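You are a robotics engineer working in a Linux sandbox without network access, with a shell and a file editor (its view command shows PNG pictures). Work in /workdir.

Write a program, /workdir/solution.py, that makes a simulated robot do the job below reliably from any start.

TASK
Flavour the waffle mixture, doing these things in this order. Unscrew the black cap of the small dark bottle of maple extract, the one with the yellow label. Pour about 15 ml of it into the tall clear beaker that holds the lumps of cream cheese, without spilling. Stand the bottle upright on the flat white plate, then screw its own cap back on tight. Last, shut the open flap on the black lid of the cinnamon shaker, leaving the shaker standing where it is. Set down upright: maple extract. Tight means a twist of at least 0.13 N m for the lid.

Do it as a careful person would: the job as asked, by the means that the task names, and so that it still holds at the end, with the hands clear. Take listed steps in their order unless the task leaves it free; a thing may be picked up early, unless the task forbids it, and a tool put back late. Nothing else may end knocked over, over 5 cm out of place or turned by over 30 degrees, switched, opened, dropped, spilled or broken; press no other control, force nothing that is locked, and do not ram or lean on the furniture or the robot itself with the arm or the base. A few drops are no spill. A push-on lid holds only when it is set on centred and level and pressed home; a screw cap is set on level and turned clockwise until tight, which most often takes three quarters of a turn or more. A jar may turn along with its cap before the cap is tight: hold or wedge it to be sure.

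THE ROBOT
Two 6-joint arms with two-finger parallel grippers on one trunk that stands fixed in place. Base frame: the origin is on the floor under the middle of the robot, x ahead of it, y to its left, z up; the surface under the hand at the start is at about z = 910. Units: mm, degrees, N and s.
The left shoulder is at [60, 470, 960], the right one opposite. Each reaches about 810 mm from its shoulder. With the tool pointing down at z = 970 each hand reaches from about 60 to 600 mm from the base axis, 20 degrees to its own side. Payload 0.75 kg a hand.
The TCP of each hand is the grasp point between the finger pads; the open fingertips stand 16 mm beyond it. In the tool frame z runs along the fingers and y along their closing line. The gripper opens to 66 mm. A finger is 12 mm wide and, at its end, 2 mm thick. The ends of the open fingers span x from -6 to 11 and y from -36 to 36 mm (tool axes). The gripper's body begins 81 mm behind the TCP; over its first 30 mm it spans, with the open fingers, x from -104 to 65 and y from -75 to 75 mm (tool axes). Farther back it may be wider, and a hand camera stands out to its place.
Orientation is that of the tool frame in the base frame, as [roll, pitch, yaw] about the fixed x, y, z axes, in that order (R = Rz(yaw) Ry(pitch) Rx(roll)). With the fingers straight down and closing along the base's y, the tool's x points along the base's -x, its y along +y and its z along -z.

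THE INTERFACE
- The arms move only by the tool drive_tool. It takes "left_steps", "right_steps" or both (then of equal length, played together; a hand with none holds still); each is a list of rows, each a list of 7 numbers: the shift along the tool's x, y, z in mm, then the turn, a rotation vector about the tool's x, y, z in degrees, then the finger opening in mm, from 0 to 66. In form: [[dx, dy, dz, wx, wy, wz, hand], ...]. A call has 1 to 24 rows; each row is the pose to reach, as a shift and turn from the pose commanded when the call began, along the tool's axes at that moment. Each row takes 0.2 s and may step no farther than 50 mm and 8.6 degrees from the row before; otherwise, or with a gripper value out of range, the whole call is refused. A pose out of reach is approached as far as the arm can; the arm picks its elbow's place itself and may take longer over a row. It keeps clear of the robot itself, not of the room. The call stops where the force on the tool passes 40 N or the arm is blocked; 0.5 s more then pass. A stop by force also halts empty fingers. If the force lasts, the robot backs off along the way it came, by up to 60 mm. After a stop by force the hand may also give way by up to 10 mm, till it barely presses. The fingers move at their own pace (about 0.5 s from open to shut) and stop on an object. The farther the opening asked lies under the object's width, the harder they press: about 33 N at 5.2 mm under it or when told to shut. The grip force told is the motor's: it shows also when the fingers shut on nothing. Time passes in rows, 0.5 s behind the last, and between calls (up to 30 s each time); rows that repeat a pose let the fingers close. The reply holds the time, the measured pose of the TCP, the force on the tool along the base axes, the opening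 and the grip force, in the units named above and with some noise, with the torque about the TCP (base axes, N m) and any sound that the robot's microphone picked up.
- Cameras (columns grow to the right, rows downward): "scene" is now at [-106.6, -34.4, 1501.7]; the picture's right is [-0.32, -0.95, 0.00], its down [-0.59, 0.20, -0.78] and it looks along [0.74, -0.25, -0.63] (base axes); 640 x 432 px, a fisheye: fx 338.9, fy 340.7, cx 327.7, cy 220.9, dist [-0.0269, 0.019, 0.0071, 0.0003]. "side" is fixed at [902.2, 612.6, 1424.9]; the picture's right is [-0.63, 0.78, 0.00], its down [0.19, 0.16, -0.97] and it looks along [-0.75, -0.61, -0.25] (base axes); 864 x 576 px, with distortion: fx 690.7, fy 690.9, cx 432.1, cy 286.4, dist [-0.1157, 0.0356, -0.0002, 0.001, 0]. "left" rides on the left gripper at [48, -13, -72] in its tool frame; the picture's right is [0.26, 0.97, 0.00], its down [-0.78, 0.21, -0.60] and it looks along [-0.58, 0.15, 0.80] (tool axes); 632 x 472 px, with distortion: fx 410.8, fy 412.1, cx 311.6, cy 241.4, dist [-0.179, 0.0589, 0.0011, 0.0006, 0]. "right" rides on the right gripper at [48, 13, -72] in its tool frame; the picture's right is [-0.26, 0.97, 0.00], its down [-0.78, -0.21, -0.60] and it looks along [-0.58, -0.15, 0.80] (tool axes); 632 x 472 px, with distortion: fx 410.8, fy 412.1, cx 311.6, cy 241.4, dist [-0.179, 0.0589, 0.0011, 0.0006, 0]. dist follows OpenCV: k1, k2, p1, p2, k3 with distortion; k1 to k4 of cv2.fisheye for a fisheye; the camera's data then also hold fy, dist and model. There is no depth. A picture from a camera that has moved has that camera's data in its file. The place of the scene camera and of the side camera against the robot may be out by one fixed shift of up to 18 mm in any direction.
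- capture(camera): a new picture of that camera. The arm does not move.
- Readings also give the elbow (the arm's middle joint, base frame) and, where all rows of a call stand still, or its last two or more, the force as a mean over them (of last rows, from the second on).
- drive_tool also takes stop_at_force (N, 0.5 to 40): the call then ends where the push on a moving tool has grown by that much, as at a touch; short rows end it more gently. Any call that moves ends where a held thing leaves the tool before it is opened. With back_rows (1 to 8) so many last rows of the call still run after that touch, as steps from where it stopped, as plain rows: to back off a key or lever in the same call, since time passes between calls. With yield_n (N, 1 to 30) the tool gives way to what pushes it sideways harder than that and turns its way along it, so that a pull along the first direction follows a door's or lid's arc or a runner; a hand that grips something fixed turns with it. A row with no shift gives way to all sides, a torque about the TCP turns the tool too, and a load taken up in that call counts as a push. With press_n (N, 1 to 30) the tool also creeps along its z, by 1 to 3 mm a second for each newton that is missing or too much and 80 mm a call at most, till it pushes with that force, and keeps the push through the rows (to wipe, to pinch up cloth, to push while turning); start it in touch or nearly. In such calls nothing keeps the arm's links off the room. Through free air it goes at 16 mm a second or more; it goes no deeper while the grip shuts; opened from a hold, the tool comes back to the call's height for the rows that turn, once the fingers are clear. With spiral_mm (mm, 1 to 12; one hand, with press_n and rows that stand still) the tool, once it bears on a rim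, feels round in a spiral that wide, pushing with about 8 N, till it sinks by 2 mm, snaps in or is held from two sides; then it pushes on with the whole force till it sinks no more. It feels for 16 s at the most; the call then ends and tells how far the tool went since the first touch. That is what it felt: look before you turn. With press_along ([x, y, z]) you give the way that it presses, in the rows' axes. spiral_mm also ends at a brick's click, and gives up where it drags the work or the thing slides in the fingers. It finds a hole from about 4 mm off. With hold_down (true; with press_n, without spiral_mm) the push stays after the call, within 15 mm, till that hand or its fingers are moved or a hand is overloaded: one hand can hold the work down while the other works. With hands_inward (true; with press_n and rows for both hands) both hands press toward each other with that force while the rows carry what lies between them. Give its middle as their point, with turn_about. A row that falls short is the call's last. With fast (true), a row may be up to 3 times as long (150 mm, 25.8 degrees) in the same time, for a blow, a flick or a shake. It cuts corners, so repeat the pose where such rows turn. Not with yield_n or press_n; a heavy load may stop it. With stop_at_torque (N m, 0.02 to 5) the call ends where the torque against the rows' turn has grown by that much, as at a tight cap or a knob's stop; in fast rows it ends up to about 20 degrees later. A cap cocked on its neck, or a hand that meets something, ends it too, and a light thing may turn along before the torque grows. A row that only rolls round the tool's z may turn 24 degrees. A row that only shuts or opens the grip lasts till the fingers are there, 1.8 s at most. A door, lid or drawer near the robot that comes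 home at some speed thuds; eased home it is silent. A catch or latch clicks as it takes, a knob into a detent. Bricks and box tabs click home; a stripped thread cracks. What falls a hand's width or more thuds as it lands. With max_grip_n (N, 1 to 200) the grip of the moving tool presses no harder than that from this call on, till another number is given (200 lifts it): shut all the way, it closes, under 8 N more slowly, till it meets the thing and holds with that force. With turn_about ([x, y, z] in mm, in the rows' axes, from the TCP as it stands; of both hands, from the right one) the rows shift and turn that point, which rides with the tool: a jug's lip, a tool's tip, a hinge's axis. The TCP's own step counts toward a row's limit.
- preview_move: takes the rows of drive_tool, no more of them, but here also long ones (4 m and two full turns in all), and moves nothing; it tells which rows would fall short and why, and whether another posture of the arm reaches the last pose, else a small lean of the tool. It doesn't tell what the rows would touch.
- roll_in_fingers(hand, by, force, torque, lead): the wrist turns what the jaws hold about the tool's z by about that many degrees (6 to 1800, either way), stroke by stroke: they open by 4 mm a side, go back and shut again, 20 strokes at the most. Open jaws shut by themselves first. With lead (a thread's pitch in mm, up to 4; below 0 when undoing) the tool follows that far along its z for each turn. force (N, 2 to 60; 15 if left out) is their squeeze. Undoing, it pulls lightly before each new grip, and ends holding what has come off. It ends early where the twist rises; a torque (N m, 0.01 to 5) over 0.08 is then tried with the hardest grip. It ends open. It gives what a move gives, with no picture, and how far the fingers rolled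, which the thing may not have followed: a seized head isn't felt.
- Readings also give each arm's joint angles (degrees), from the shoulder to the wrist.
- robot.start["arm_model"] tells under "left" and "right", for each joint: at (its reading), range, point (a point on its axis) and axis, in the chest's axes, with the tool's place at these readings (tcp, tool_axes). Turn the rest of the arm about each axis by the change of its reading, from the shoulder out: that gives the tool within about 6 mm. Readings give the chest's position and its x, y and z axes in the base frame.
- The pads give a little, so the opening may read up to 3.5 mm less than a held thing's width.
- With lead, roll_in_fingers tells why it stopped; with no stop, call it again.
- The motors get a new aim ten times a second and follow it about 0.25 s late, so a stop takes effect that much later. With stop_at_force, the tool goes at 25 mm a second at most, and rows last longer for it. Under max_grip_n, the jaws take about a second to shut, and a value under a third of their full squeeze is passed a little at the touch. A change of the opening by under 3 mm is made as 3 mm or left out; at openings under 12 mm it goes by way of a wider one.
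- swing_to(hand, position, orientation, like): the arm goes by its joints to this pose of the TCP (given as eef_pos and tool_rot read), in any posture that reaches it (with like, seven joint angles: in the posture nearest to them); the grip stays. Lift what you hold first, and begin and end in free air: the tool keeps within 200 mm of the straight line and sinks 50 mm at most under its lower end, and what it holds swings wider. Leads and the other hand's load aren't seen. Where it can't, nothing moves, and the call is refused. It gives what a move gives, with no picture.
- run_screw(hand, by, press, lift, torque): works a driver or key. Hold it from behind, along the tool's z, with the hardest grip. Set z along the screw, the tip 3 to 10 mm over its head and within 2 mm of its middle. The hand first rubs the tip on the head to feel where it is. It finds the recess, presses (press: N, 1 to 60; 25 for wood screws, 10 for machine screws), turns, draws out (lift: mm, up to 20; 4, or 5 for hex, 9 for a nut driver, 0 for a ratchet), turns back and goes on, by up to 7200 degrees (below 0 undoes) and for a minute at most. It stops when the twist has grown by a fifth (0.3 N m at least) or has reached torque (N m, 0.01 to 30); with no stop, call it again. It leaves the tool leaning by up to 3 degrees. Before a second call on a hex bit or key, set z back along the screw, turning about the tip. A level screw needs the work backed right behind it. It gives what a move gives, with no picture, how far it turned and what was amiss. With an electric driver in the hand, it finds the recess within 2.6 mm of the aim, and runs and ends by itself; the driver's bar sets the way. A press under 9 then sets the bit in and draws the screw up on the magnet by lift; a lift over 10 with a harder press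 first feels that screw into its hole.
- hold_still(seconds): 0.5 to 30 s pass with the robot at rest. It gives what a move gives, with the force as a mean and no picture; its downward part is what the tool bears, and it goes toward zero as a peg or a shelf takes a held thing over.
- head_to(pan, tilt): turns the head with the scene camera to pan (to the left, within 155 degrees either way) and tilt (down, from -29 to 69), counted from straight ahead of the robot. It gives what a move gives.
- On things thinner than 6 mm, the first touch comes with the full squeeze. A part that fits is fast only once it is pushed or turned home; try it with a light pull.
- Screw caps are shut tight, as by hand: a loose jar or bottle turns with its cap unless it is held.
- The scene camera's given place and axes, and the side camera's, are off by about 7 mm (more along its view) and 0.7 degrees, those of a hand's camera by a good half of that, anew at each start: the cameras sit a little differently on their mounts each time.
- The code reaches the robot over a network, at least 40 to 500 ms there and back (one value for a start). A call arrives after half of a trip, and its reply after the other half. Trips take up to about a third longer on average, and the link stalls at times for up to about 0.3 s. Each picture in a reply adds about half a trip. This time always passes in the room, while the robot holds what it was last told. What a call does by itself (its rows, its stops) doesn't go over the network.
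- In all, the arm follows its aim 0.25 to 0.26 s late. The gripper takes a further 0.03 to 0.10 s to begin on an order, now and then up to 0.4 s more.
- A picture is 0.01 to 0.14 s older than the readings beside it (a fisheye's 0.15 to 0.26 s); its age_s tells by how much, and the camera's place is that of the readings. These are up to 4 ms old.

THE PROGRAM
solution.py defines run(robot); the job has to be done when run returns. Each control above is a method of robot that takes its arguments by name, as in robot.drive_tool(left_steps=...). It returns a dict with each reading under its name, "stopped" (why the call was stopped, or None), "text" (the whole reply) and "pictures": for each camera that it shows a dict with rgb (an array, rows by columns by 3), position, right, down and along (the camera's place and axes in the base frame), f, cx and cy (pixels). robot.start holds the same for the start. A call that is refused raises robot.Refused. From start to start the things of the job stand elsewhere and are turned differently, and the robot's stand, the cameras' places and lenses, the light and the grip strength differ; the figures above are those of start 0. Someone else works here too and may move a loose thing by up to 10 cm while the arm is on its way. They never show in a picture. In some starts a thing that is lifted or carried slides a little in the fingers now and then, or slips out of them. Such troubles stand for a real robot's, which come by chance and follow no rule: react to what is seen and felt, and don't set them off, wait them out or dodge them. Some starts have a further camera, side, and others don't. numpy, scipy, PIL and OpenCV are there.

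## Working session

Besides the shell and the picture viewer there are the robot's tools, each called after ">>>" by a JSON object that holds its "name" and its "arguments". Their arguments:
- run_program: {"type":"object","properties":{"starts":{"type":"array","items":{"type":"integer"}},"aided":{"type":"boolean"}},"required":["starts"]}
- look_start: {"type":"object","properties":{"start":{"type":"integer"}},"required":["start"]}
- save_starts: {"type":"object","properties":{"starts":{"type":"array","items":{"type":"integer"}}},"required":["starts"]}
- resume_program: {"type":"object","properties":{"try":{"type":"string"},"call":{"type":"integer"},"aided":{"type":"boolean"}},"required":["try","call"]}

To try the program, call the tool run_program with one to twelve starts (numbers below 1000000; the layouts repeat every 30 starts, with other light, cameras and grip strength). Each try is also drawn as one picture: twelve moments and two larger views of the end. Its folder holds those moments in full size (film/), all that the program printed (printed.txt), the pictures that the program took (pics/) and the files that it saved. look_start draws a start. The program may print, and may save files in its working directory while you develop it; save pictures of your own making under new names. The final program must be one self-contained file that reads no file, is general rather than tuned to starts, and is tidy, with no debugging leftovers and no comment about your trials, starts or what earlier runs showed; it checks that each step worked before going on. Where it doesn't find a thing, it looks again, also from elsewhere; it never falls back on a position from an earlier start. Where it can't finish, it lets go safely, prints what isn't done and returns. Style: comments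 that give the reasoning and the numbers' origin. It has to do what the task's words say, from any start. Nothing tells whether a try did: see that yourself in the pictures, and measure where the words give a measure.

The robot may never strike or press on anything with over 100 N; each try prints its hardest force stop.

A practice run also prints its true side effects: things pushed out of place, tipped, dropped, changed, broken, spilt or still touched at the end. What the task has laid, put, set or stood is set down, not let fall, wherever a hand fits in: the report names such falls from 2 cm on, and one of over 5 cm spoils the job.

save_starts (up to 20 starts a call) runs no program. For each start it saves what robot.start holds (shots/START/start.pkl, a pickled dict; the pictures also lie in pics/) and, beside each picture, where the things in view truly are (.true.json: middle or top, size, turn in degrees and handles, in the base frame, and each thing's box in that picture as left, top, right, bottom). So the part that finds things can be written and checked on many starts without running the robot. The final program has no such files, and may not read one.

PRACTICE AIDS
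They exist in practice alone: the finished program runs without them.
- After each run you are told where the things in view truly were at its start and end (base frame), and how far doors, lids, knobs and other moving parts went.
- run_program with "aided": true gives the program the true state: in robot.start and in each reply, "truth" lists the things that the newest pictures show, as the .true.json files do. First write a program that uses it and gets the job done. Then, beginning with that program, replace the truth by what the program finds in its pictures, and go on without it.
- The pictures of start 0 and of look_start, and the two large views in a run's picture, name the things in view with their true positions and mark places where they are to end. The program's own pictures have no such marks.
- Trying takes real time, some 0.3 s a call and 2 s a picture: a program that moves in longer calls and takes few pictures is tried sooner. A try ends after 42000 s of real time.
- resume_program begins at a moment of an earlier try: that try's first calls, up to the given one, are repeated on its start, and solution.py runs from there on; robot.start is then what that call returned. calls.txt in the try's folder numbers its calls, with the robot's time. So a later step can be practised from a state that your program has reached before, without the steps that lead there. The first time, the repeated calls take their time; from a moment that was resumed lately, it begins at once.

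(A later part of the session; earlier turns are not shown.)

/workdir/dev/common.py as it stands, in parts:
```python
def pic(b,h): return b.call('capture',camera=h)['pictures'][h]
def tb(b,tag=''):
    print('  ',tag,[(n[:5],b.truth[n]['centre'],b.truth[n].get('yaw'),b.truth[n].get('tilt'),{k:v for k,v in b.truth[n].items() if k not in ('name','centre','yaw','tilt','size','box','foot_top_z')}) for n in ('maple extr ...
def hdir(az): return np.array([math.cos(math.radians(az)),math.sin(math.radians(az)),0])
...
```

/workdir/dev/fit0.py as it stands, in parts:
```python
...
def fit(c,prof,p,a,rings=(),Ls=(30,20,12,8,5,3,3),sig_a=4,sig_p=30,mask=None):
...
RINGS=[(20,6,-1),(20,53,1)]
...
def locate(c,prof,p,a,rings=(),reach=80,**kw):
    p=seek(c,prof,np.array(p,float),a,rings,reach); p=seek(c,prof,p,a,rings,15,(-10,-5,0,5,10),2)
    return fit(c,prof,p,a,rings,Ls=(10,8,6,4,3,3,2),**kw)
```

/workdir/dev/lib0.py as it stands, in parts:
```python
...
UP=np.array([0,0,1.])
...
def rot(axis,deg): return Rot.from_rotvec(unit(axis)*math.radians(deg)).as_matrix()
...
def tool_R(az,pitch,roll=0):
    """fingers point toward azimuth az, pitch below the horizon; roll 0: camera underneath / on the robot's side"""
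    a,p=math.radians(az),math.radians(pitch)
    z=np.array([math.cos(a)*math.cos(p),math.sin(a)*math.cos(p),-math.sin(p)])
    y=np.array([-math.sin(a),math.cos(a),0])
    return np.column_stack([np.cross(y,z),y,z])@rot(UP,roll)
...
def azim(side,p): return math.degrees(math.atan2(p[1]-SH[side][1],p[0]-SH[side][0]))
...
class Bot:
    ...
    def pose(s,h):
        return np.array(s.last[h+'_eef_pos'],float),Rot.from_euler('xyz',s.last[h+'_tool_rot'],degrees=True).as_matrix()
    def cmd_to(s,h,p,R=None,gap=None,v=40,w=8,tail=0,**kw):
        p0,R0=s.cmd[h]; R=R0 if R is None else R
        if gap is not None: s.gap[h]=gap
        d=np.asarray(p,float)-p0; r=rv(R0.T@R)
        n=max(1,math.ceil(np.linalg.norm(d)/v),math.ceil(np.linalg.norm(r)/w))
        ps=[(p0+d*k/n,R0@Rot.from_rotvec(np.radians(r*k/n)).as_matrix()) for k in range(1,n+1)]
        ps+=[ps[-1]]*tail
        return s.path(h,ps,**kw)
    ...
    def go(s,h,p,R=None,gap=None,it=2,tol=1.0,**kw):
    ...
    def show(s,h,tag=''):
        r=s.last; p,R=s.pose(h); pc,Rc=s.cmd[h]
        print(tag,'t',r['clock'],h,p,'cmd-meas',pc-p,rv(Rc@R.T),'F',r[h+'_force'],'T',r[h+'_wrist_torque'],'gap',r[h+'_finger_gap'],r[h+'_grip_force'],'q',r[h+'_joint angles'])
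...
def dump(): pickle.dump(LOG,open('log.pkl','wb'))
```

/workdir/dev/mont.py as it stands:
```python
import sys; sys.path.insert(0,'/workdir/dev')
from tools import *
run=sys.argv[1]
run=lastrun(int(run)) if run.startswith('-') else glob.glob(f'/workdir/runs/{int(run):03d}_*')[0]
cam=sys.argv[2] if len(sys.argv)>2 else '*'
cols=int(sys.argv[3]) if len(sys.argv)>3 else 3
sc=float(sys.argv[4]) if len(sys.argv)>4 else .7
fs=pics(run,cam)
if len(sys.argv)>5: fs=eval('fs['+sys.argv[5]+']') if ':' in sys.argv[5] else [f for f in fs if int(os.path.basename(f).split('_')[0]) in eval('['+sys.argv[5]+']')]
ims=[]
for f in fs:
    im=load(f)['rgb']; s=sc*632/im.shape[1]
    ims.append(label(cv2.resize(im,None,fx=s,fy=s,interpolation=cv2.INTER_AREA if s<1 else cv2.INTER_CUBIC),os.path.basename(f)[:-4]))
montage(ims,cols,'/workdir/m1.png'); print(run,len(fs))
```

```bash
cd /workdir; cat dev/e3.py; echo ------; cat dev/e4.py; echo -----; cat dev/e7.py; echo ----; cat dev/e8.py; cat start0/pics/000_scene.json; cat shots/0/pics/000_scene.true.json
```

```text
def run(robot):
    b=Bot(robot); h='right'
    B=np.array(b.truth['maple extract bottle']['centre']); p=B-UP*45; a=UP
    az=azim(h,B); u=hdir(az)
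    R=tool_R(az,90)
    b.go(h,p-u*60+UP*200,R,it=1)
    for d,hh in ((20,140),(0,92)):
        p,a,q,_=locate(pic(b,h),BOTTLE,p,UP,RINGS); print(p,a*57.3,q)
        b.go(h,p-u*d+a*hh,lean(a)@R,it=2)
    b.cmd_to(h,b.cmd[h][0],gap=0,tail=3); b.show(h,'grip'); pic(b,h); tb(b)
    b.cmd_to(h,b.cmd[h][0]+UP*70,v=15)
    S=np.array([230,-50,1085.])
    b.go(h,S,tool_R(azim(h,S),90)@rot(UP,160),v=25); b.show(h,'station')
    p=S-UP*92; h='left'; az=azim(h,S); u=hdir(az); R=tool_R(az,0)
    swing(b,h,p-u*150+UP*200,R,[67,-30,150,0,-50,0])
    b.go(h,p-u*100+UP*30,R,it=1)
    for d in (50,0):
        p,a,q,_=locate(pic(b,h),BOTTLE,p,UP,RINGS); print(p,a*57.3,q); tb(b)
        assert q>.4
        b.go(h,p-u*d+a*30,lean(a)@R,it=2); b.show(h)
    pic(b,h)
    b.cmd_to(h,b.cmd[h][0],gap=0,tail=3); b.show(h,'grip'); pic(b,h); b.call('capture',camera='side'); tb(b)
    h='right'
    for k in range(10):
        r=b.cmd_to(h,b.cmd[h][0]+UP*(0 if k<1 else .3),b.cmd[h][1]@rot(UP,-30),w=8); print(r['right_joint angles'][6],r['right_wrist_torque'][2],r['right_eef_pos'],r['left_eef_pos'],r['right_force']); extra(r) if 'sound' in r['text'] or 'heard' in r['text'] else 0
        b.call('capture',camera='left'); tb(b)
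    r=b.cmd_to(h,b.cmd[h][0]+UP*30,v=3); extra(r); b.show(h); b.show('left'); pic(b,'left'); pic(b,'right'); tb(b)
    dump()
------
def run(robot):
    b=Bot(robot); b.gap={'left':0,'right':0}
    h='right'
    b.cmd_to(h,b.cmd[h][0]+UP*30)
    P=np.array([265,-170,1100.]); R=tool_R(azim(h,P),90)
    b.go(h,P,R,it=0); P[2]=960; b.go(h,P,R,it=1); P[2]=929; b.go(h,P,R,it=1,v=10); pic(b,h); tb(b)
    b.cmd_to(h,b.cmd[h][0],gap=66,tail=2); b.cmd_to(h,b.cmd[h][0]+UP*40);pic(b,h); tb(b); b.cmd_to(h,b.cmd[h][0]+UP*120)
    K=np.array([424,46,0.]); az=azim(h,K)
    b.go(h,K-hdir(az)*210+UP*1080,tool_R(az,48),it=1); b.show(h); pic(b,h)
    h='left'
    p,R=b.cmd[h]; b.cmd_to(h,p+UP*170,v=25)
    az=azim(h,K); P=K+hdir(az-90)*70+UP*1165; az=azim(h,P); R=tool_R(az,0)
    b.go(h,P+UP*20,R,v=25,it=0); b.go(h,P,R,it=1); b.show(h); pic(b,h); pic(b,'right'); tb(b)
    Rc=b.cmd[h][1]
    for ang in (40,50,55,60,65,70,75,80,85,90,95,100,105):
        r=b.cmd_to(h,b.cmd[h][0],Rc@rot(UP,-ang),w=4,tail=5); extra(r) if r['text'].count('\n')>21 else 0
        pic(b,'right'); print(ang,r['clock'],r['left_joint angles'][4:],b.truth['maple extract bottle']['tilt'],b.truth['maple extract bottle']['centre'])
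        if ang in (80,95): b.call('capture',camera='side'); b.call('capture',camera='scene'); pic(b,'left')
    tb(b); b.tr('mixing beaker'); print(list(b.truth))
    dump()
-----
def run(robot):
    b=Bot(robot); b.gap={'left':66,'right':0}; print('arm_model' in robot.start)
    h='right'; K=kin(b,h)
    b.cmd_to(h,b.cmd[h][0],gap=50,tail=2)
    p=np.array([325,-289,917.]); R=tool_R(azim(h,p),90)@rot(UP,-60)
    for hh in (115,92):
        b.go(h,p+UP*hh,R,it=1) if hh>100 else None
        p,a,q,_=locate(pic(b,h),BOTTLE,p,UP,RINGS); print(p,a*57.3,q)
        b.go(h,p+a*92,lean(a)@R,it=2)
    b.show(h); b.cmd_to(h,b.cmd[h][0],gap=0,tail=2); print(rel(b))
    for k in range(6):
        r=b.cmd_to(h,b.cmd[h][0]-UP*(5 if k else 0),tail=2); q=joints(b,h); qc,_=K.ik(*b.cmd[h],q)
        print('dq',qc-q,'q',q,r['right_mean force'],r['right_wrist_torque'],b.pose(h)[0],rv(b.pose(h)[1]@R.T),rel(b)[:50])
        if r['right_force'][2]>30: break
    dump()
----
def run(robot):
    b=Bot(robot); b.gap={'left':66,'right':0}
    h='right'; K=kin(b,h)
    for k in range(9):
        dz=np.clip((35-b.last['right_force'][2])/1.8,-2,7)
        if k==0: b.cmd_to(h,b.cmd[h][0]-UP*0)
        r=b.cmd_to(h,b.cmd[h][0]-UP*dz,b.cmd[h][1]@rot(UP,24),w=6); 
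        print(round(dz,1),r['right_force'],r['right_wrist_torque'],b.pose(h)[0],b.pose(h)[1][:2,2]*57.3,rel(b)[:-26])
    pic(b,h)
    dump()
{"position": [-106.6, -34.4, 1501.7], "right": [-0.3239, -0.9461, 0.0], "down": [-0.5926, 0.2029, -0.7795], "along": [0.7375, -0.2525, -0.6264], "f": 338.9, "cx": 327.7, "cy": 220.9, "fy": 340.7, "dist": [-0.0269, 0.019, 0.0071, 0.0003], "model": "fisheye", "age_s": 0.186}{"time_s": 0.0, "things": [{"name": "maple extract bottle", "centre": [473.0, -79.0, 955.0], "size": [40.0, 40.0, 91.0], "yaw": -17.0, "tilt": 0, "foot_top_z": [910.0, 1001.0], "box": [263, 239, 283, 267]}, {"name": "mixing beaker", "centre": [375.0, 64.0, 1005.0], "size": [108.0, 100.0, 190.0], "yaw": -117.0, "tilt": 0, "foot_top_z": [910.0, 1100.0], "box": [174, 225, 242, 326]}, {"name": "side plate", "centre": [350.0, -232.0, 920.0], "size": [170.0, 167.0, 20.0], "yaw": 100.0, "tilt": 0, "foot_top_z": [910.0, 930.0], "box": [314, 252, 392, 310]}, {"name": "cinnamon shaker flap", "centre": [379.0, 180.0, 1055.0], "handles": [[378.0, 180.0, 1074.0]], "moves": "turns", "axis": [0.0, 1.0, 0.0], "pivot": [380.0, 180.0, 1041.0], "now": 88.0, "shut_open": [0.0, 110.0], "box": [138, 262, 167, 280]}, {"name": "tongs", "centre": [514.0, -431.0, 925.0], "size": [269.0, 45.0, 30.0], "yaw": -90.0, "tilt": 0, "foot_top_z": [910.0, 940.0], "handles": [[499.0, -399.0, 925.0]], "box": [350, 203, 434, 238]}, {"name": "cinnamon shaker cap", "centre": [380.0, 180.0, 1029.0], "size": [62.0, 62.0, 24.0], "yaw": -90.0, "tilt": 0, "foot_top_z": [1016.0, 1041.0], "box": [139, 263, 173, 297]}, {"name": "cereal bowl", "centre": [564.0, 377.0, 962.0], "size": [150.0, 148.0, 68.0], "yaw": -90.0, "tilt": 0, "foot_top_z": [928.0, 996.0], "box": [71, 228, 124, 278]}, {"name": "cinnamon shaker",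 "centre": [380.0, 180.0, 972.0], "size": [63.0, 61.0, 124.0], "yaw": -90.0, "tilt": 0, "foot_top_z": [910.0, 1034.0], "box": [144, 276, 187, 327]}, {"name": "stick blender", "centre": [575.0, -341.0, 940.0], "size": [61.0, 61.0, 368.0], "yaw": -90.0, "tilt": 90, "foot_top_z": [910.0, 971.0], "box": [287, 186, 423, 233]}, {"name": "blender button", "centre": [575.0, -232.0, 969.0], "moves": "slides", "axis": [0.0, 0.0, -1.0], "now": -0.0, "shut_open": [0.0, 3.0]}, {"name": "cream cheese slice", "centre": [363.0, 70.0, 971.0], "corners": [[385.0, 71.0, 962.0], [371.0, 91.0, 979.0], [341.0, 70.0, 984.0], [349.0, 50.0, 965.0]], "top_z": 995.0, "box": [203, 284, 225, 304]}]}
```

View /workdir/start0/pics/000_scene.png

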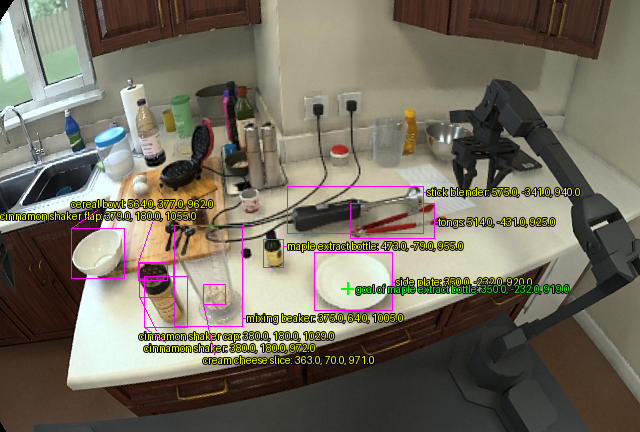

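View /workdir/start0/pics/000_side.png

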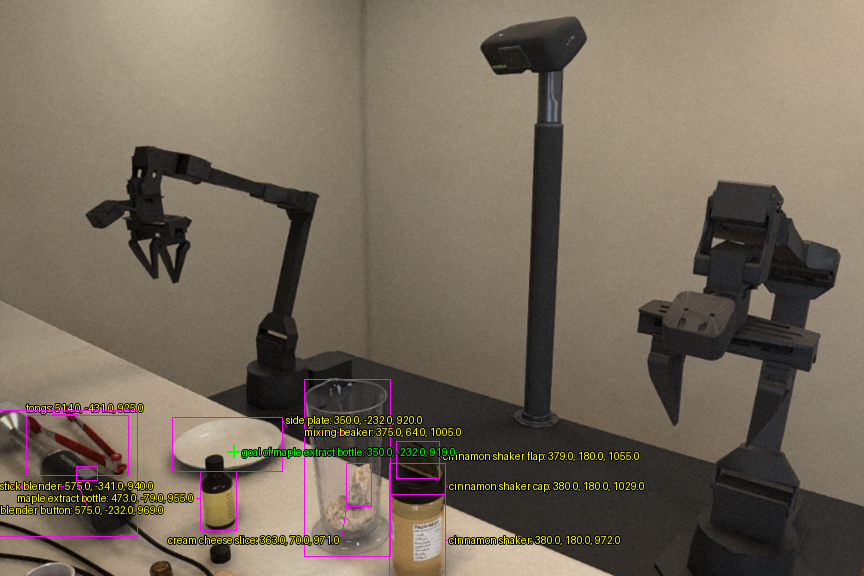

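```bash
cd /workdir; ls runs/009_start5/pics | grep png | tr '\n' ' '; python3 dev/mont.py 9 '*' 4 .55 0:16; cp m1.png m2.png; python3 dev/mont.py 8 left 2 1 -2:
```

```text
066_right.png 075_right.png 078_right.png 083_right.png 089_left.png 090_right.png 093_right.png 096_right.png 098_right.png 101_right.png 103_right.png 105_right.png 108_right.png 110_right.png 111_side.png 113_scene.png 114_left.png 116_right.png 118_right.png 121_right.png 122_side.png 123_scene.png 124_left.png 126_right.png 128_right.png /workdir/runs/009_start5 16
/workdir/runs/008_start5 2
```

View /workdir/m1.png

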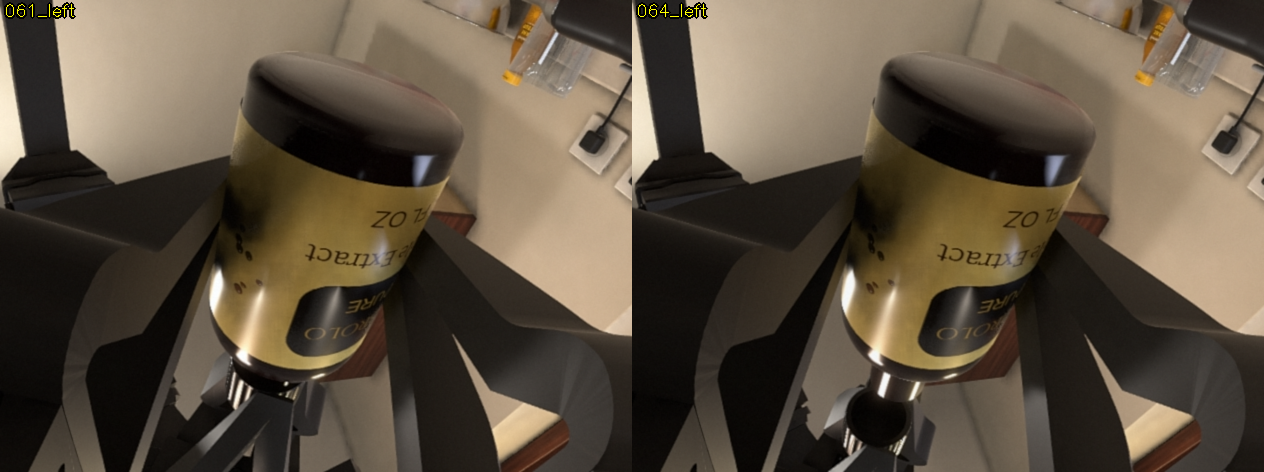

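View /workdir/m2.png

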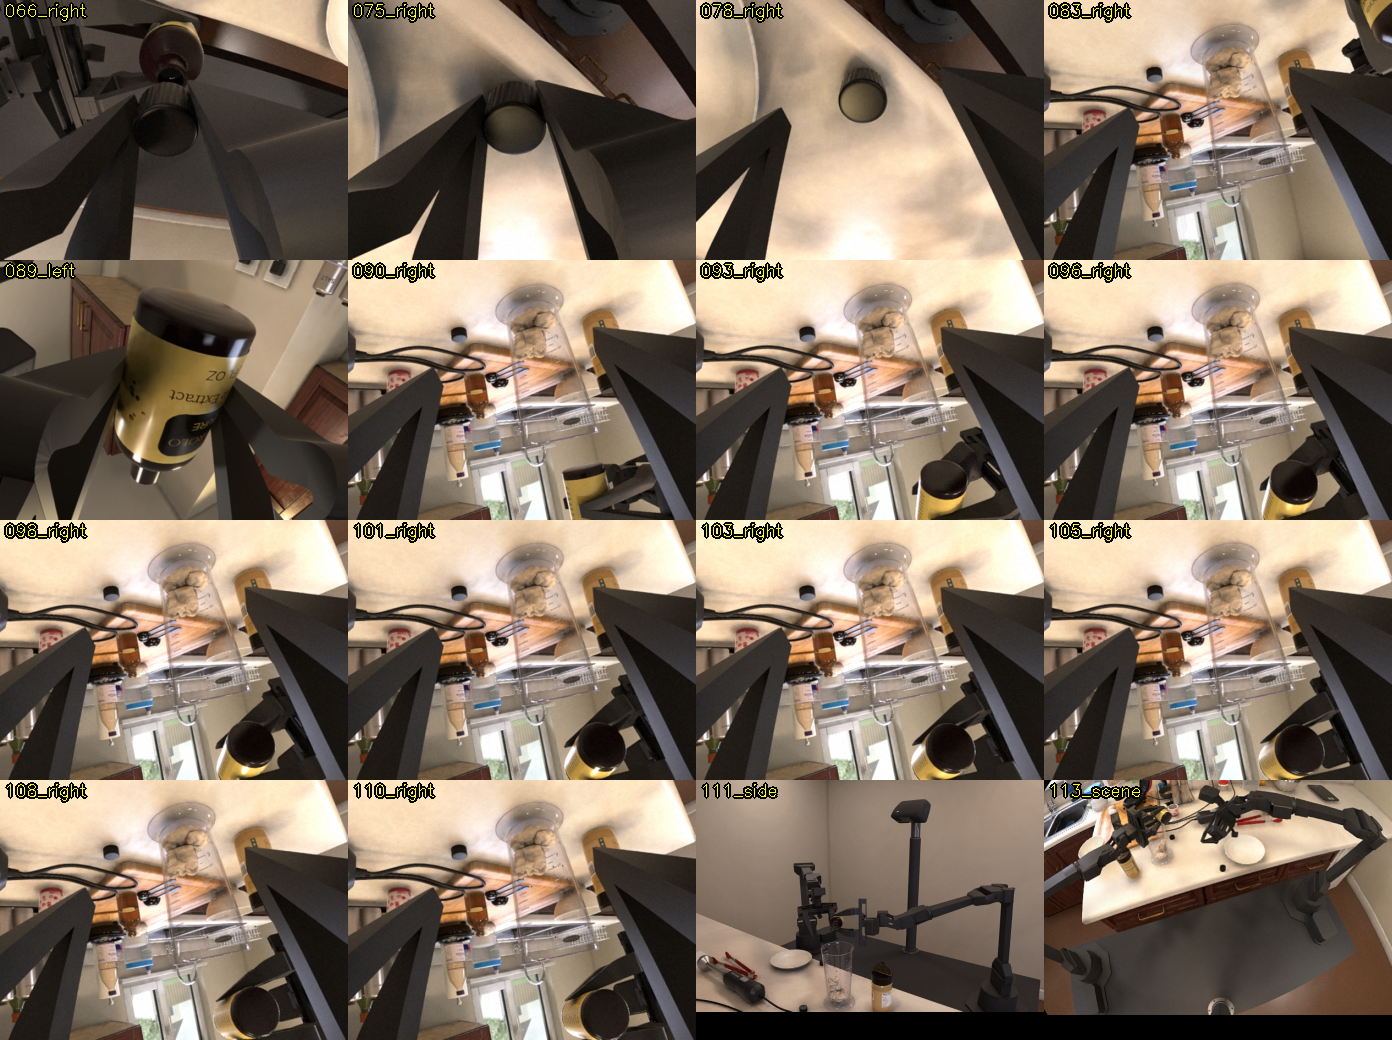

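```bash
cd /workdir; cat > dev/e9.py <<'E'
OPEN=[(0,0),(18,0),(20,2),(20,58),(19,62.5),(16,66.5),(11,72),(8.5,74),(8.5,91),(0,91)]
CAP=[(0,0),(11.5,0),(11.5,18),(0,18)]
def run(robot):
    b=Bot(robot); b.gap={'left':0,'right':66}
    h='right'
    b.cmd_to(h,b.cmd[h][0]+UP*60)
    S=np.array([230,-50,1085.]); P=np.array([260,-200,1150.])
    b.go(h,P,tool_R(azim(h,P),90),it=0)
    h='left'; p=S-UP*92; az=azim(h,S); R=tool_R(az,0)
    b.go(h,p+UP*200,R,it=0,v=25); b.go(h,p+UP*30,R,it=1,v=25); b.show(h)
    pp,a,q,_=locate(pic(b,h),OPEN,b.pose(h)[0]-UP*30,UP,RINGS); print(pp,a*57.3,q); tb(b)
    h='right'; az=azim(h,S); u=hdir(az); R=tool_R(az,90)
    b.go(h,p-u*20+UP*160,R,it=1)
    for d,hh in ((10,125),(0,93)):
        p,a,q,_=locate(pic(b,h),OPEN,p,UP,RINGS); print(p,a*57.3,q); tb(b)
        b.go(h,p-u*d+a*hh,R,it=2)
    pic(b,h)
    b.cmd_to(h,b.cmd[h][0],gap=0,tail=3); b.show(h,'grip'); pic(b,h); tb(b)
    h='left'; b.cmd_to(h,b.cmd[h][0],gap=66,tail=2); b.cmd_to(h,b.cmd[h][0]-b.cmd[h][1][:,2]*100); pic(b,h); tb(b)
    h='right'; P=np.array([327,-289,1085.]); R=tool_R(azim(h,P),90)
    b.go(h,P,R,it=0,v=25); P[2]=1030; b.go(h,P,R,it=1,v=25); pic(b,h); tb(b)
    for k in range(6):
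        b.cmd_to(h,b.cmd[h][0]-UP*5,tail=2); b.show(h); pic(b,h); tb(b)
    b.cmd_to(h,b.cmd[h][0],gap=66,tail=2); b.show(h); b.cmd_to(h,b.cmd[h][0]+UP*50); pic(b,h); tb(b)
    dump()
E
cat dev/lib0.py dev/fit0.py dev/kin0.py dev/common.py dev/e9.py > solution.py; sed -n 60,80p runs/009_start5/calls.txt | cut -c1-150
```

```text
60 82.2 s capture
61 85.2 s drive_tool
62 86.3 s drive_tool
63 86.7 s capture
64 88.4 s drive_tool
65 90.5 s drive_tool
66 91.6 s drive_tool
67 92.0 s capture
68 94.5 s drive_tool
69 96.8 s drive_tool
70 97.9 s drive_tool
71 99.1 s drive_tool
72 99.5 s capture
73 100.1 s capture
74 104.4 s drive_tool
75 104.8 s capture
76 107.6 s drive_tool
77 108.0 s capture
78 110.5 s drive_tool
79 110.9 s capture
80 113.4 s drive_tool
```

>>> {"name": "resume_program", "arguments": {"try": "009_start5", "call": 73, "aided": true}}

```text
start 5: the program ran to its end; ended at 154 s after 41 calls; force stops 0; side effects: none; picture: runs/016_start5/film.png
truly, at the start (base frame, mm): maple extract bottle middle [349.0, -127.0, 955.0], turned -50.0 degrees; mixing beaker middle [424.0, 46.0, 1005.0], turned -7.0 degrees; side plate middle [327.0, -289.0, 920.0], turned -146.0 degrees; cinnamon shaker flap middle [379.0, 180.0, 1055.0], turned to 88.0 degrees (shut 0.0, open 110.0); tongs middle [514.0, -431.0, 925.0], turned -90.0 degrees; cinnamon shaker cap middle [380.0, 180.0, 1029.0], turned -90.0 degrees; cereal bowl middle [564.0, 377.0, 962.0], turned -90.0 degrees; cinnamon shaker middle [380.0, 180.0, 972.0], turned -90.0 degrees; lid middle [349.0, -127.0, 995.0], turned -50.0 degrees; stick blender middle [575.0, -341.0, 940.0], turned -90.0 degrees; blender button middle [575.0, -232.0, 969.0], slid to -0.0 (shut 0.0,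 open 3.0)
truly, at the end (base frame, mm): maple extract bottle middle [329.0, -284.0, 962.0], turned 134.0 degrees; mixing beaker middle [424.0, 46.0, 1005.0], turned -7.0 degrees; side plate middle [327.0, -289.0, 920.0], turned -146.0 degrees; cinnamon shaker flap middle [379.0, 180.0, 1055.0], turned to 88.0 degrees (shut 0.0, open 110.0); lid middle [266.0, -170.0, 919.0], turned -48.0 degrees; cream cheese slice middle [422.0, 31.0, 971.0]; cinnamon shaker cap middle [380.0, 180.0, 1029.0], turned -90.0 degrees; cinnamon shaker middle [380.0, 180.0, 972.0], turned -90.0 degrees; cream cheese lump middle [420.0, 46.0, 939.0]; tongs middle [514.0, -431.0, 925.0], turned -90.0 degrees; blender button middle [575.0, -232.0, 969.0], slid to -0.0 (shut 0.0, open 3.0); stick blender middle [575.0, -341.0, 940.0], turned -90.0 degrees; left gadget drawer middle [447.0, -293.0, 758.0], slid to 0.0 (shut 0.0, open 360.0); sweetener bottle cap middle [518.0, -15.0, 917.0], turned -90.0 degrees; cutlery drawer middle [446.0, 165.0, 758.0], slid to 0.0 (shut 0.0, open 360.0); blender cord middle [695.0, -213.0, 931.0]
truly, parts that move: cinnamon shaker flap turns from 0 (shut) to 110 (open) degrees: 88 at the start, 88 to 88 on the way, 88 at the end; blender button slides from 0 (shut) to 3 (open) mm: -0 at the start, -0 to -0 on the way, -0 at the end; left gadget drawer slides from 0 (shut) to 360 (open) mm: 0 at the start, 0 to 0 on the way, 0 at the end; cutlery drawer slides from 0 (shut) to 360 (open) mm: 0 at the start, 0 to 0 on the way, 0 at the end
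6.0, -170.0, 919.0], -48.0, 0, {})]
grip t 125.5 right [ 226.5  -49.  1083. ] cmd-meas [ 1.4  2.6 -6.2] [-0.7  1.  -0.3] F [-4.5, -11.5, -1.0] T [0.08, 0.1, 0.01] gap 16.3 32.9 q [68.4, 19.8, 0.0, 58.5, 0.1, 101.4, 0.0]
    [('maple', [227.0, -48.0, 1028.0], 168.0, 3, {}), ('lid', [266.0, -170.0, 919.0], -48.0, 0, {})]
    [('maple', [227.0, -48.0, 1028.0], 168.0, 3, {}), ('lid', [266.0, -170.0, 919.0], -48.0, 0, {})]
    [('maple', [328.0, -287.0, 975.0], 133.0, 3, {}), ('lid', [266.0, -170.0, 919.0], -48.0, 0, {})]
 t 138.3 right [ 327.  -290.4 1026. ] cmd-meas [-3.5  0.5 -0.8] [-0.7 -0.   0.1] F [12.2, 7.1, 4.2] T [-0.16, 0.37, 0.02] gap 16.3 33.6 q [34.0, -7.0, 0.0, 104.5, -0.1, 82.0, -0.2]
    [('maple', [328.0, -287.0, 971.0], 133.0, 3, {}), ('lid', [266.0, -170.0, 919.0], -48.0, 0, {})]
 t 140.4 right [ 326.6 -290.4 1020.9] cmd-meas [-3.1  0.5 -0.7] [-0.7  0.1  0.1] F [9.7, 5.8, 4.0] T [-0.16, 0.39, 0.01] gap 16.3 33.0 q [34.1, -7.0, 0.0, 105.5, -0.1, 80.9, -0.1]
    [('maple', [328.0, -287.0, 966.0], 133.0, 3, {}), ('lid', [266.0, -170.0, 919.0], -48.0, 0, {})]
 t 142.5 right [ 326.  -289.5 1017.3] cmd-meas [-2.5 -0.4 -2.1] [-0.9  0.3  0.1] F [8.5, 4.1, 5.1] T [-0.19, 0.38, 0.02] gap 16.3 33.1 q [34.2, -7.0, 0.0, 106.3, -0.1, 79.9, 0.1]
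    [('maple', [328.0, -286.0, 963.0], 133.0, 3, {}), ('lid', [266.0, -170.0, 919.0], -48.0, 0, {})]
 t 144.7 right [ 326.6 -289.  1016.9] cmd-meas [-3.1 -0.9 -6.7] [-1.3  0.9  0.1] F [9.7, 6.1, 11.8] T [-0.25, 0.41, 0.0] gap 16.3 33.5 q [34.2, -7.3, 0.0, 106.7, -0.1, 79.1, 0.1]
    [('maple', [328.0, -286.0, 962.0], 133.0, 3, {}), ('lid', [266.0, -170.0, 919.0], -48.0, 0, {})]
 t 146.8 right [ 327.5 -288.6 1016.6] cmd-meas [ -4.   -1.3 -11.4] [-1.9  1.8  0.1] F [9.7, 5.8, 17.0] T [-0.25, 0.39, -0.02] gap 16.3 33.2 q [34.2, -7.8, 0.0, 107.3, -0.1, 77.9, 0.1]
    [('maple', [328.0, -285.0, 962.0], 134.0, 2, {}), ('lid', [266.0, -170.0, 919.0], -48.0, 0, {})]
 t 148.9 right [ 328.  -287.5 1016.2] cmd-meas [ -4.5  -2.4 -16. ] [-2.4  2.5 -0. ] F [8.6, 6.1, 23.0] T [-0.34, 0.29, 0.0] gap 16.3 32.5 q [34.4, -8.2, 0.0, 107.8, -0.1, 76.9, 0.1]
    [('maple', [329.0, -285.0, 962.0], 134.0, 1, {}), ('lid', [266.0, -170.0, 919.0], -48.0, 0, {})]
 t 152.3 right [ 327.9 -287.6 1016.4] cmd-meas [ -4.4  -2.3 -16.2] [-2.4  2.5 -0. ] F [-0.9, -2.5, -2.2] T [0.28, -0.28, -0.02] gap 66.0 0.0 q [34.4, -8.3, 0.0, 107.8, -0.1, 76.9, 0.1]
    [('maple', [329.0, -284.0, 962.0], 134.0, 0, {}), ('lid', [266.0, -170.0, 919.0], -48.0, 0, {})]
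```

```bash
cd /workdir; head -12 runs/016_start5/printed.txt; python3 dev/mont.py 16 '*' 3 .7 0:9; tail -8 runs/016_start5/calls.txt
```

```text
 t 110.0 left [ 228.1  -48.9 1017.9] cmd-meas [ 2.4 -1.2  5.7] [-0.8  0.1  0.2] F [-3.9, 11.1, 3.3] T [0.3, 0.15, 0.04] gap 35.6 33.0 q [72.1, 15.2, 0.0, 120.5, 0.0, -45.3, 0.0]
[ 260.8  -81.2 1005.3] [-1.7  1.4 57.3] 0.37948717948717947
    [('maple', [225.0, -47.0, 1027.0], 168.0, 3, {}), ('lid', [266.0, -170.0, 919.0], -48.0, 0, {})]
[231.2 -45.2 987.8] [-1.9 -1.8 57.2] 0.5106382978723404
    [('maple', [225.0, -48.0, 1028.0], 168.0, 2, {}), ('lid', [266.0, -170.0, 919.0], -48.0, 0, {})]
[230.1 -45.9 988.7] [-2.  -2.3 57.2] 0.5815217391304348
    [('maple', [226.0, -48.0, 1028.0], 168.0, 2, {}), ('lid', [266.0, -170.0, 919.0], -48.0, 0, {})]
grip t 125.5 right [ 226.5  -49.  1083. ] cmd-meas [ 1.4  2.6 -6.2] [-0.7  1.  -0.3] F [-4.5, -11.5, -1.0] T [0.08, 0.1, 0.01] gap 16.3 32.9 q [68.4, 19.8, 0.0, 58.5, 0.1, 101.4, 0.0]
    [('maple', [227.0, -48.0, 1028.0], 168.0, 3, {}), ('lid', [266.0, -170.0, 919.0], -48.0, 0, {})]
    [('maple', [227.0, -48.0, 1028.0], 168.0, 3, {}), ('lid', [266.0, -170.0, 919.0], -48.0, 0, {})]
    [('maple', [328.0, -287.0, 975.0], 133.0, 3, {}), ('lid', [266.0, -170.0, 919.0], -48.0, 0, {})]
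 t 138.3 right [ 327.  -290.4 1026. ] cmd-meas [-3.5  0.5 -0.8] [-0.7 -0.   0.1] F [12.2, 7.1, 4.2] T [-0.16, 0.37, 0.02] gap 16.3 33.6 q [34.0, -7.0, 0.0, 104.5, -0.1, 82.0, -0.2]
/workdir/runs/016_start5 9
107 145.1 s capture
108 146.8 s drive_tool
109 147.2 s capture
110 148.9 s drive_tool
111 149.4 s capture
112 152.3 s drive_tool
113 153.6 s drive_tool
114 154.0 s capture
```

View /workdir/m1.png

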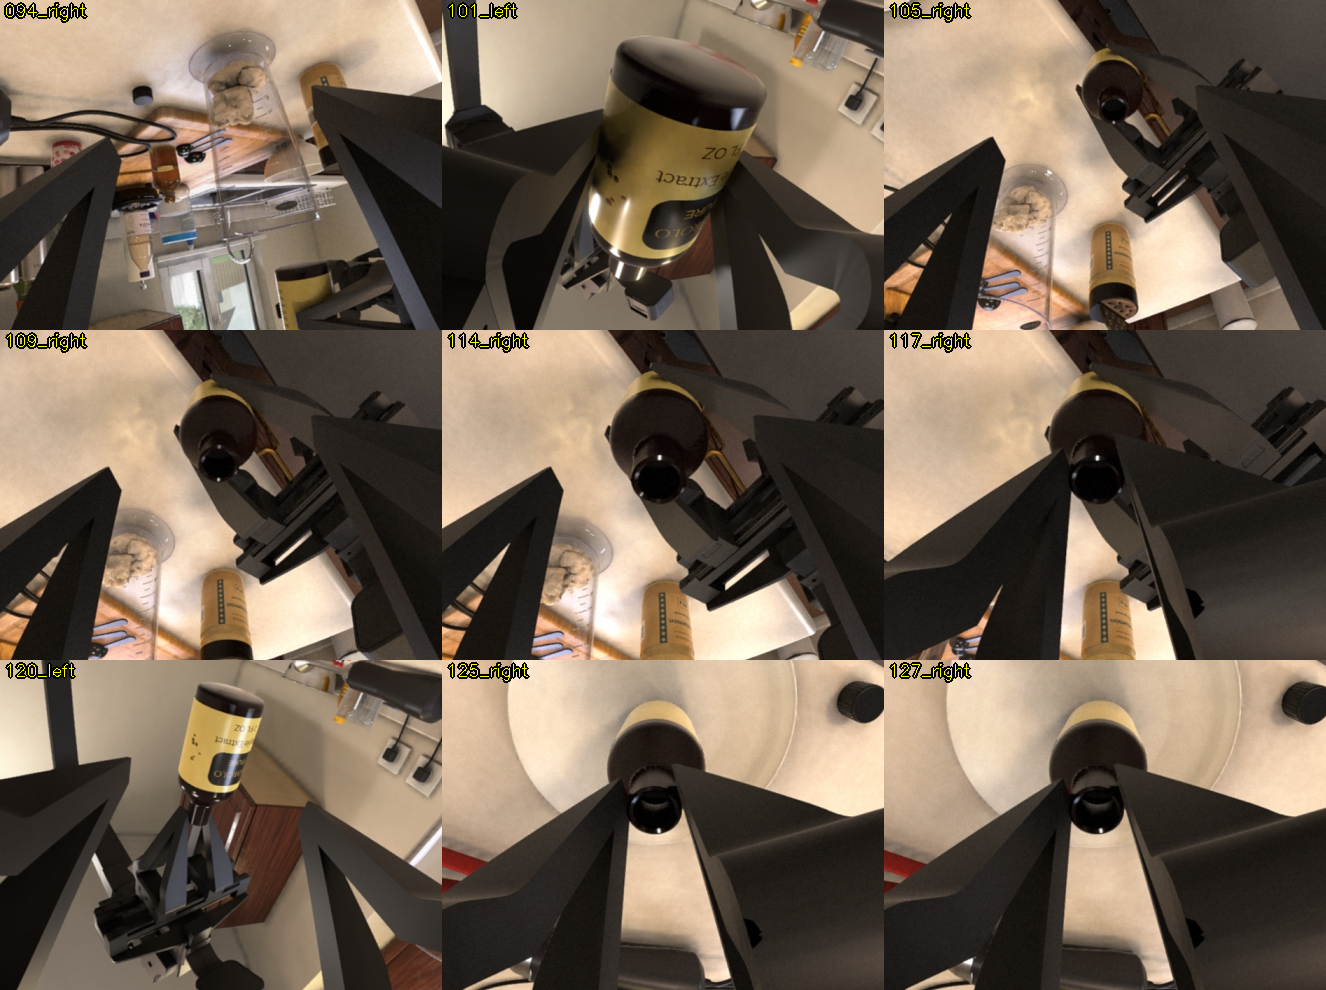

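```bash
cd /workdir; cat > dev/e10.py <<'E'
OPEN=[(0,0),(18,0),(20,2),(20,58),(19,62.5),(16,66.5),(11,72),(9,74),(9,91),(0,91)]
CAP=[(0,0),(11.5,0),(11.5,18),(0,18)]
def run(robot):
    b=Bot(robot); b.gap={'left':66,'right':66}
    h='right'; 
    B=np.array([327,-288,925.])
    B,a,q,_=locate(pic(b,h),OPEN,B,UP,RINGS); print(B,a*57.3,q)
    p=np.array([265,-170,912.]); R=tool_R(azim(h,p),90); u=hdir(azim(h,p))
    b.go(h,p+UP*150,R,it=0)
    b.go(h,p+UP*80-u*20,R,it=1)
    for hh in (40,17):
        p,a,q,_=locate(pic(b,h),CAP,p,UP,sig_a=.5); print(p,a*57.3,q)
        b.go(h,p+UP*hh,R,it=2)
    b.cmd_to(h,b.cmd[h][0],gap=0,tail=3); b.show(h,'grip'); pic(b,h); tb(b)
    b.cmd_to(h,b.cmd[h][0]+UP*150,v=25)
    R=tool_R(azim(h,B),90)@rot(UP,-160); 
    b.go(h,B+UP*135,R,it=2)
    P,Rm=b.pose(h)
    c=pic(b,h); cp,a,q,_=fit(c,CAP,P-UP*17,UP,Ls=(10,8,6,4,3,2)); print('cap in hand',Rm.T@(cp-P),Rm.T@a*57.3,q)
    B,a,q,_=locate(c,OPEN,B,UP,RINGS); print(B,a*57.3,q); tb(b)
    off=cp-P
    b.go(h,B+UP*97-off,R,it=2); c=pic(b,h); tb(b)
    for k in range(6):
        b.cmd_to(h,b.cmd[h][0]-UP*5,tail=2); b.show(h); pic(b,h); tb(b)
    dump()
E
cat dev/lib0.py dev/fit0.py dev/kin0.py dev/common.py dev/e10.py > solution.py
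```

```text
(no output)
```

>>> {"name": "resume_program", "arguments": {"try": "016_start5", "call": 114, "aided": true}}

```text
start 5: the program ran to its end; ended at 197 s after 34 calls; force stops 0; side effects: extract/cap is still touched; extract/cap does not stay where it was left; picture: runs/017_start5/film.png
truly, at the start (base frame, mm): maple extract bottle middle [349.0, -127.0, 955.0], turned -50.0 degrees; mixing beaker middle [424.0, 46.0, 1005.0], turned -7.0 degrees; side plate middle [327.0, -289.0, 920.0], turned -146.0 degrees; cinnamon shaker flap middle [379.0, 180.0, 1055.0], turned to 88.0 degrees (shut 0.0, open 110.0); tongs middle [514.0, -431.0, 925.0], turned -90.0 degrees; cinnamon shaker cap middle [380.0, 180.0, 1029.0], turned -90.0 degrees; cereal bowl middle [564.0, 377.0, 962.0], turned -90.0 degrees; cinnamon shaker middle [380.0, 180.0, 972.0], turned -90.0 degrees; lid middle [349.0, -127.0, 995.0], turned -50.0 degrees; stick blender middle [575.0, -341.0, 940.0], turned -90.0 degrees; blender button middle [575.0, -232.0, 969.0], slid to -0.0 (shut 0.0, open 3.0)
truly, at the end (base frame, mm): maple extract bottle middle [326.0, -287.0, 963.0], turned 134.0 degrees; mixing beaker middle [424.0, 46.0, 1005.0], turned -7.0 degrees; side plate middle [327.0, -289.0, 920.0], turned -146.0 degrees; cinnamon shaker flap middle [379.0, 180.0, 1055.0], turned to 88.0 degrees (shut 0.0, open 110.0); lid middle [337.0, -286.0, 1007.0], turned 92.0 degrees; cream cheese slice middle [422.0, 31.0, 971.0]; cinnamon shaker cap middle [380.0, 180.0, 1029.0], turned -90.0 degrees; cinnamon shaker middle [380.0, 180.0, 972.0], turned -90.0 degrees; cream cheese lump middle [420.0, 46.0, 939.0]; tongs middle [514.0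, -431.0, 925.0], turned -90.0 degrees; blender button middle [575.0, -232.0, 969.0], slid to -0.0 (shut 0.0, open 3.0); stick blender middle [575.0, -341.0, 940.0], turned -90.0 degrees; left gadget drawer middle [447.0, -293.0, 758.0], slid to 0.0 (shut 0.0, open 360.0); sweetener bottle cap middle [518.0, -15.0, 917.0], turned -90.0 degrees; blender cord middle [695.0, -213.0, 931.0]; cutlery drawer middle [446.0, 165.0, 758.0], slid to 0.0 (shut 0.0, open 360.0)
truly, parts that move: cinnamon shaker flap turns from 0 (shut) to 110 (open) degrees: 88 at the start, 88 to 88 on the way, 88 at the end; blender button slides from 0 (shut) to 3 (open) mm: -0 at the start, -0 to -0 on the way, -0 at the end; left gadget drawer slides from 0 (shut) to 360 (open) mm: 0 at the start, 0 to 0 on the way, 0 at the end; cutlery drawer slides from 0 (shut) to 360 (open) mm: 0 at the start, 0 to 0 on the way, 0 at the end
[ 331.6 -288.8  920.9] [-1.2  0.9 57.3] 0.6
[ 269.5 -170.5  914.1] [-0.   0.  57.3] 1.0
[ 267.7 -170.9  914.2] [-0.   0.  57.3] 0.8363636363636363
grip t 169.0 right [ 266.4 -170.8  928.7] cmd-meas [-2.8 -1.1 -3.5] [0.  0.9 0. ] F [0.2, 1.6, 0.0] T [0.28, -0.32, 0.01] gap 21.6 32.7 q [55.6, 6.2, 0.0, 108.1, -0.5, 66.1, 0.3]
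    [('maple', [329.0, -284.0, 962.0], 134.0, 0, {}), ('lid', [267.0, -171.0, 919.0], -48.0, 0, {})]
cap in hand [-0.4 -2.7 16. ] [  0.5   1.6 -57.3] 0.7636363636363637
[ 336.9 -285.8  920.7] [-1.9  2.4 57.2] 0.6075268817204301
    [('maple', [329.0, -284.0, 962.0], 134.0, 0, {}), ('lid', [326.0, -290.0, 1048.0], 91.0, 2, {})]
    [('maple', [329.0, -284.0, 962.0], 134.0, 0, {}), ('lid', [333.0, -289.0, 1020.0], 91.0, 2, {})]
 t 185.2 right [ 338.9 -287.6 1029.4] cmd-meas [-0.2 -1.2 -9.1] [-0.6  1.1 -0.3] F [0.9, 1.9, 6.1] T [-0.18, 0.38, 0.0] gap 21.3 33.5 q [33.3, -4.8, 0.0, 101.4, -0.2, 83.1, -160.3]
    [('maple', [329.0, -284.0, 962.0], 134.0, 0, {}), ('lid', [334.0, -288.0, 1018.0], 91.0, 2, {})]
 t 187.3 right [ 339.8 -287.4 1027.6] cmd-meas [ -1.1  -1.4 -12.3] [-0.6  1.3 -0.2] F [5.3, 4.2, 17.3] T [-0.24, 0.68, 0.02] gap 21.3 32.5 q [33.2, -4.7, 0.0, 101.7, -0.2, 82.5, -160.3]
    [('maple', [329.0, -284.0, 962.0], 134.0, 0, {}), ('lid', [335.0, -288.0, 1016.0], 91.0, 2, {})]
 t 189.5 right [ 340.9 -286.8 1027.4] cmd-meas [ -2.2  -2.  -17.1] [-1.2  2.1 -0.2] F [6.3, 4.6, 23.6] T [-0.21, 0.62, 0.02] gap 21.3 33.1 q [33.2, -5.1, 0.0, 102.2, -0.2, 81.3, -160.3]
    [('maple', [329.0, -284.0, 962.0], 134.0, 0, {}), ('lid', [336.0, -287.0, 1016.0], 91.0, 3, {})]
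 t 191.6 right [ 341.9 -286.5 1026.6] cmd-meas [ -3.2  -2.3 -21.3] [-1.6  2.8 -0.2] F [7.5, 6.0, 28.8] T [-0.11, 0.59, 0.0] gap 21.6 33.3 q [33.2, -5.4, 0.0, 102.7, -0.2, 80.4, -160.3]
    [('maple', [329.0, -283.0, 962.0], 134.0, 0, {}), ('lid', [337.0, -287.0, 1015.0], 91.0, 6, {})]
 t 193.7 right [ 343.2 -285.5 1023.4] cmd-meas [ -4.5  -3.3 -23.1] [-2.1  3.2 -0. ] F [8.0, 4.8, 27.8] T [0.11, 0.6, -0.03] gap 21.8 32.6 q [33.1, -5.5, 0.0, 103.4, 0.0, 79.1, -160.3]
    [('maple', [328.0, -284.0, 962.0], 134.0, 0, {}), ('lid', [339.0, -286.0, 1014.0], 86.0, 22, {})]
 t 195.9 right [ 341.8 -285.6 1013.5] cmd-meas [ -3.1  -3.2 -18.2] [-1.7  2.4  0.2] F [4.3, 4.1, 19.8] T [0.02, 0.51, -0.04] gap 21.3 33.0 q [33.1, -4.8, 0.0, 104.6, 0.1, 78.2, -160.1]
    [('maple', [326.0, -286.0, 963.0], 134.0, 4, {}), ('lid', [337.0, -286.0, 1007.0], 92.0, 63, {})]
```

```bash
cd /workdir; head -12 runs/017_start5/printed.txt; python3 dev/mont.py 17 '*' 3 .7 1:10; tail -14 runs/017_start5/calls.txt
```

```text
[ 331.6 -288.8  920.9] [-1.2  0.9 57.3] 0.6
[ 269.5 -170.5  914.1] [-0.   0.  57.3] 1.0
[ 267.7 -170.9  914.2] [-0.   0.  57.3] 0.8363636363636363
grip t 169.0 right [ 266.4 -170.8  928.7] cmd-meas [-2.8 -1.1 -3.5] [0.  0.9 0. ] F [0.2, 1.6, 0.0] T [0.28, -0.32, 0.01] gap 21.6 32.7 q [55.6, 6.2, 0.0, 108.1, -0.5, 66.1, 0.3]
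    [('maple', [329.0, -284.0, 962.0], 134.0, 0, {}), ('lid', [267.0, -171.0, 919.0], -48.0, 0, {})]
cap in hand [-0.4 -2.7 16. ] [  0.5   1.6 -57.3] 0.7636363636363637
[ 336.9 -285.8  920.7] [-1.9  2.4 57.2] 0.6075268817204301
    [('maple', [329.0, -284.0, 962.0], 134.0, 0, {}), ('lid', [326.0, -290.0, 1048.0], 91.0, 2, {})]
    [('maple', [329.0, -284.0, 962.0], 134.0, 0, {}), ('lid', [333.0, -289.0, 1020.0], 91.0, 2, {})]
 t 185.2 right [ 338.9 -287.6 1029.4] cmd-meas [-0.2 -1.2 -9.1] [-0.6  1.1 -0.3] F [0.9, 1.9, 6.1] T [-0.18, 0.38, 0.0] gap 21.3 33.5 q [33.3, -4.8, 0.0, 101.4, -0.2, 83.1, -160.3]
    [('maple', [329.0, -284.0, 962.0], 134.0, 0, {}), ('lid', [334.0, -288.0, 1018.0], 91.0, 2, {})]
 t 187.3 right [ 339.8 -287.4 1027.6] cmd-meas [ -1.1  -1.4 -12.3] [-0.6  1.3 -0.2] F [5.3, 4.2, 17.3] T [-0.24, 0.68, 0.02] gap 21.3 32.5 q [33.2, -4.7, 0.0, 101.7, -0.2, 82.5, -160.3]
/workdir/runs/017_start5 9
135 183.0 s drive_tool
136 183.4 s capture
137 185.2 s drive_tool
138 185.6 s capture
139 187.3 s drive_tool
140 187.7 s capture
141 189.5 s drive_tool
142 189.9 s capture
143 191.6 s drive_tool
144 192.0 s capture
145 193.7 s drive_tool
146 194.1 s capture
147 195.9 s drive_tool
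148 196.3 s capture
```

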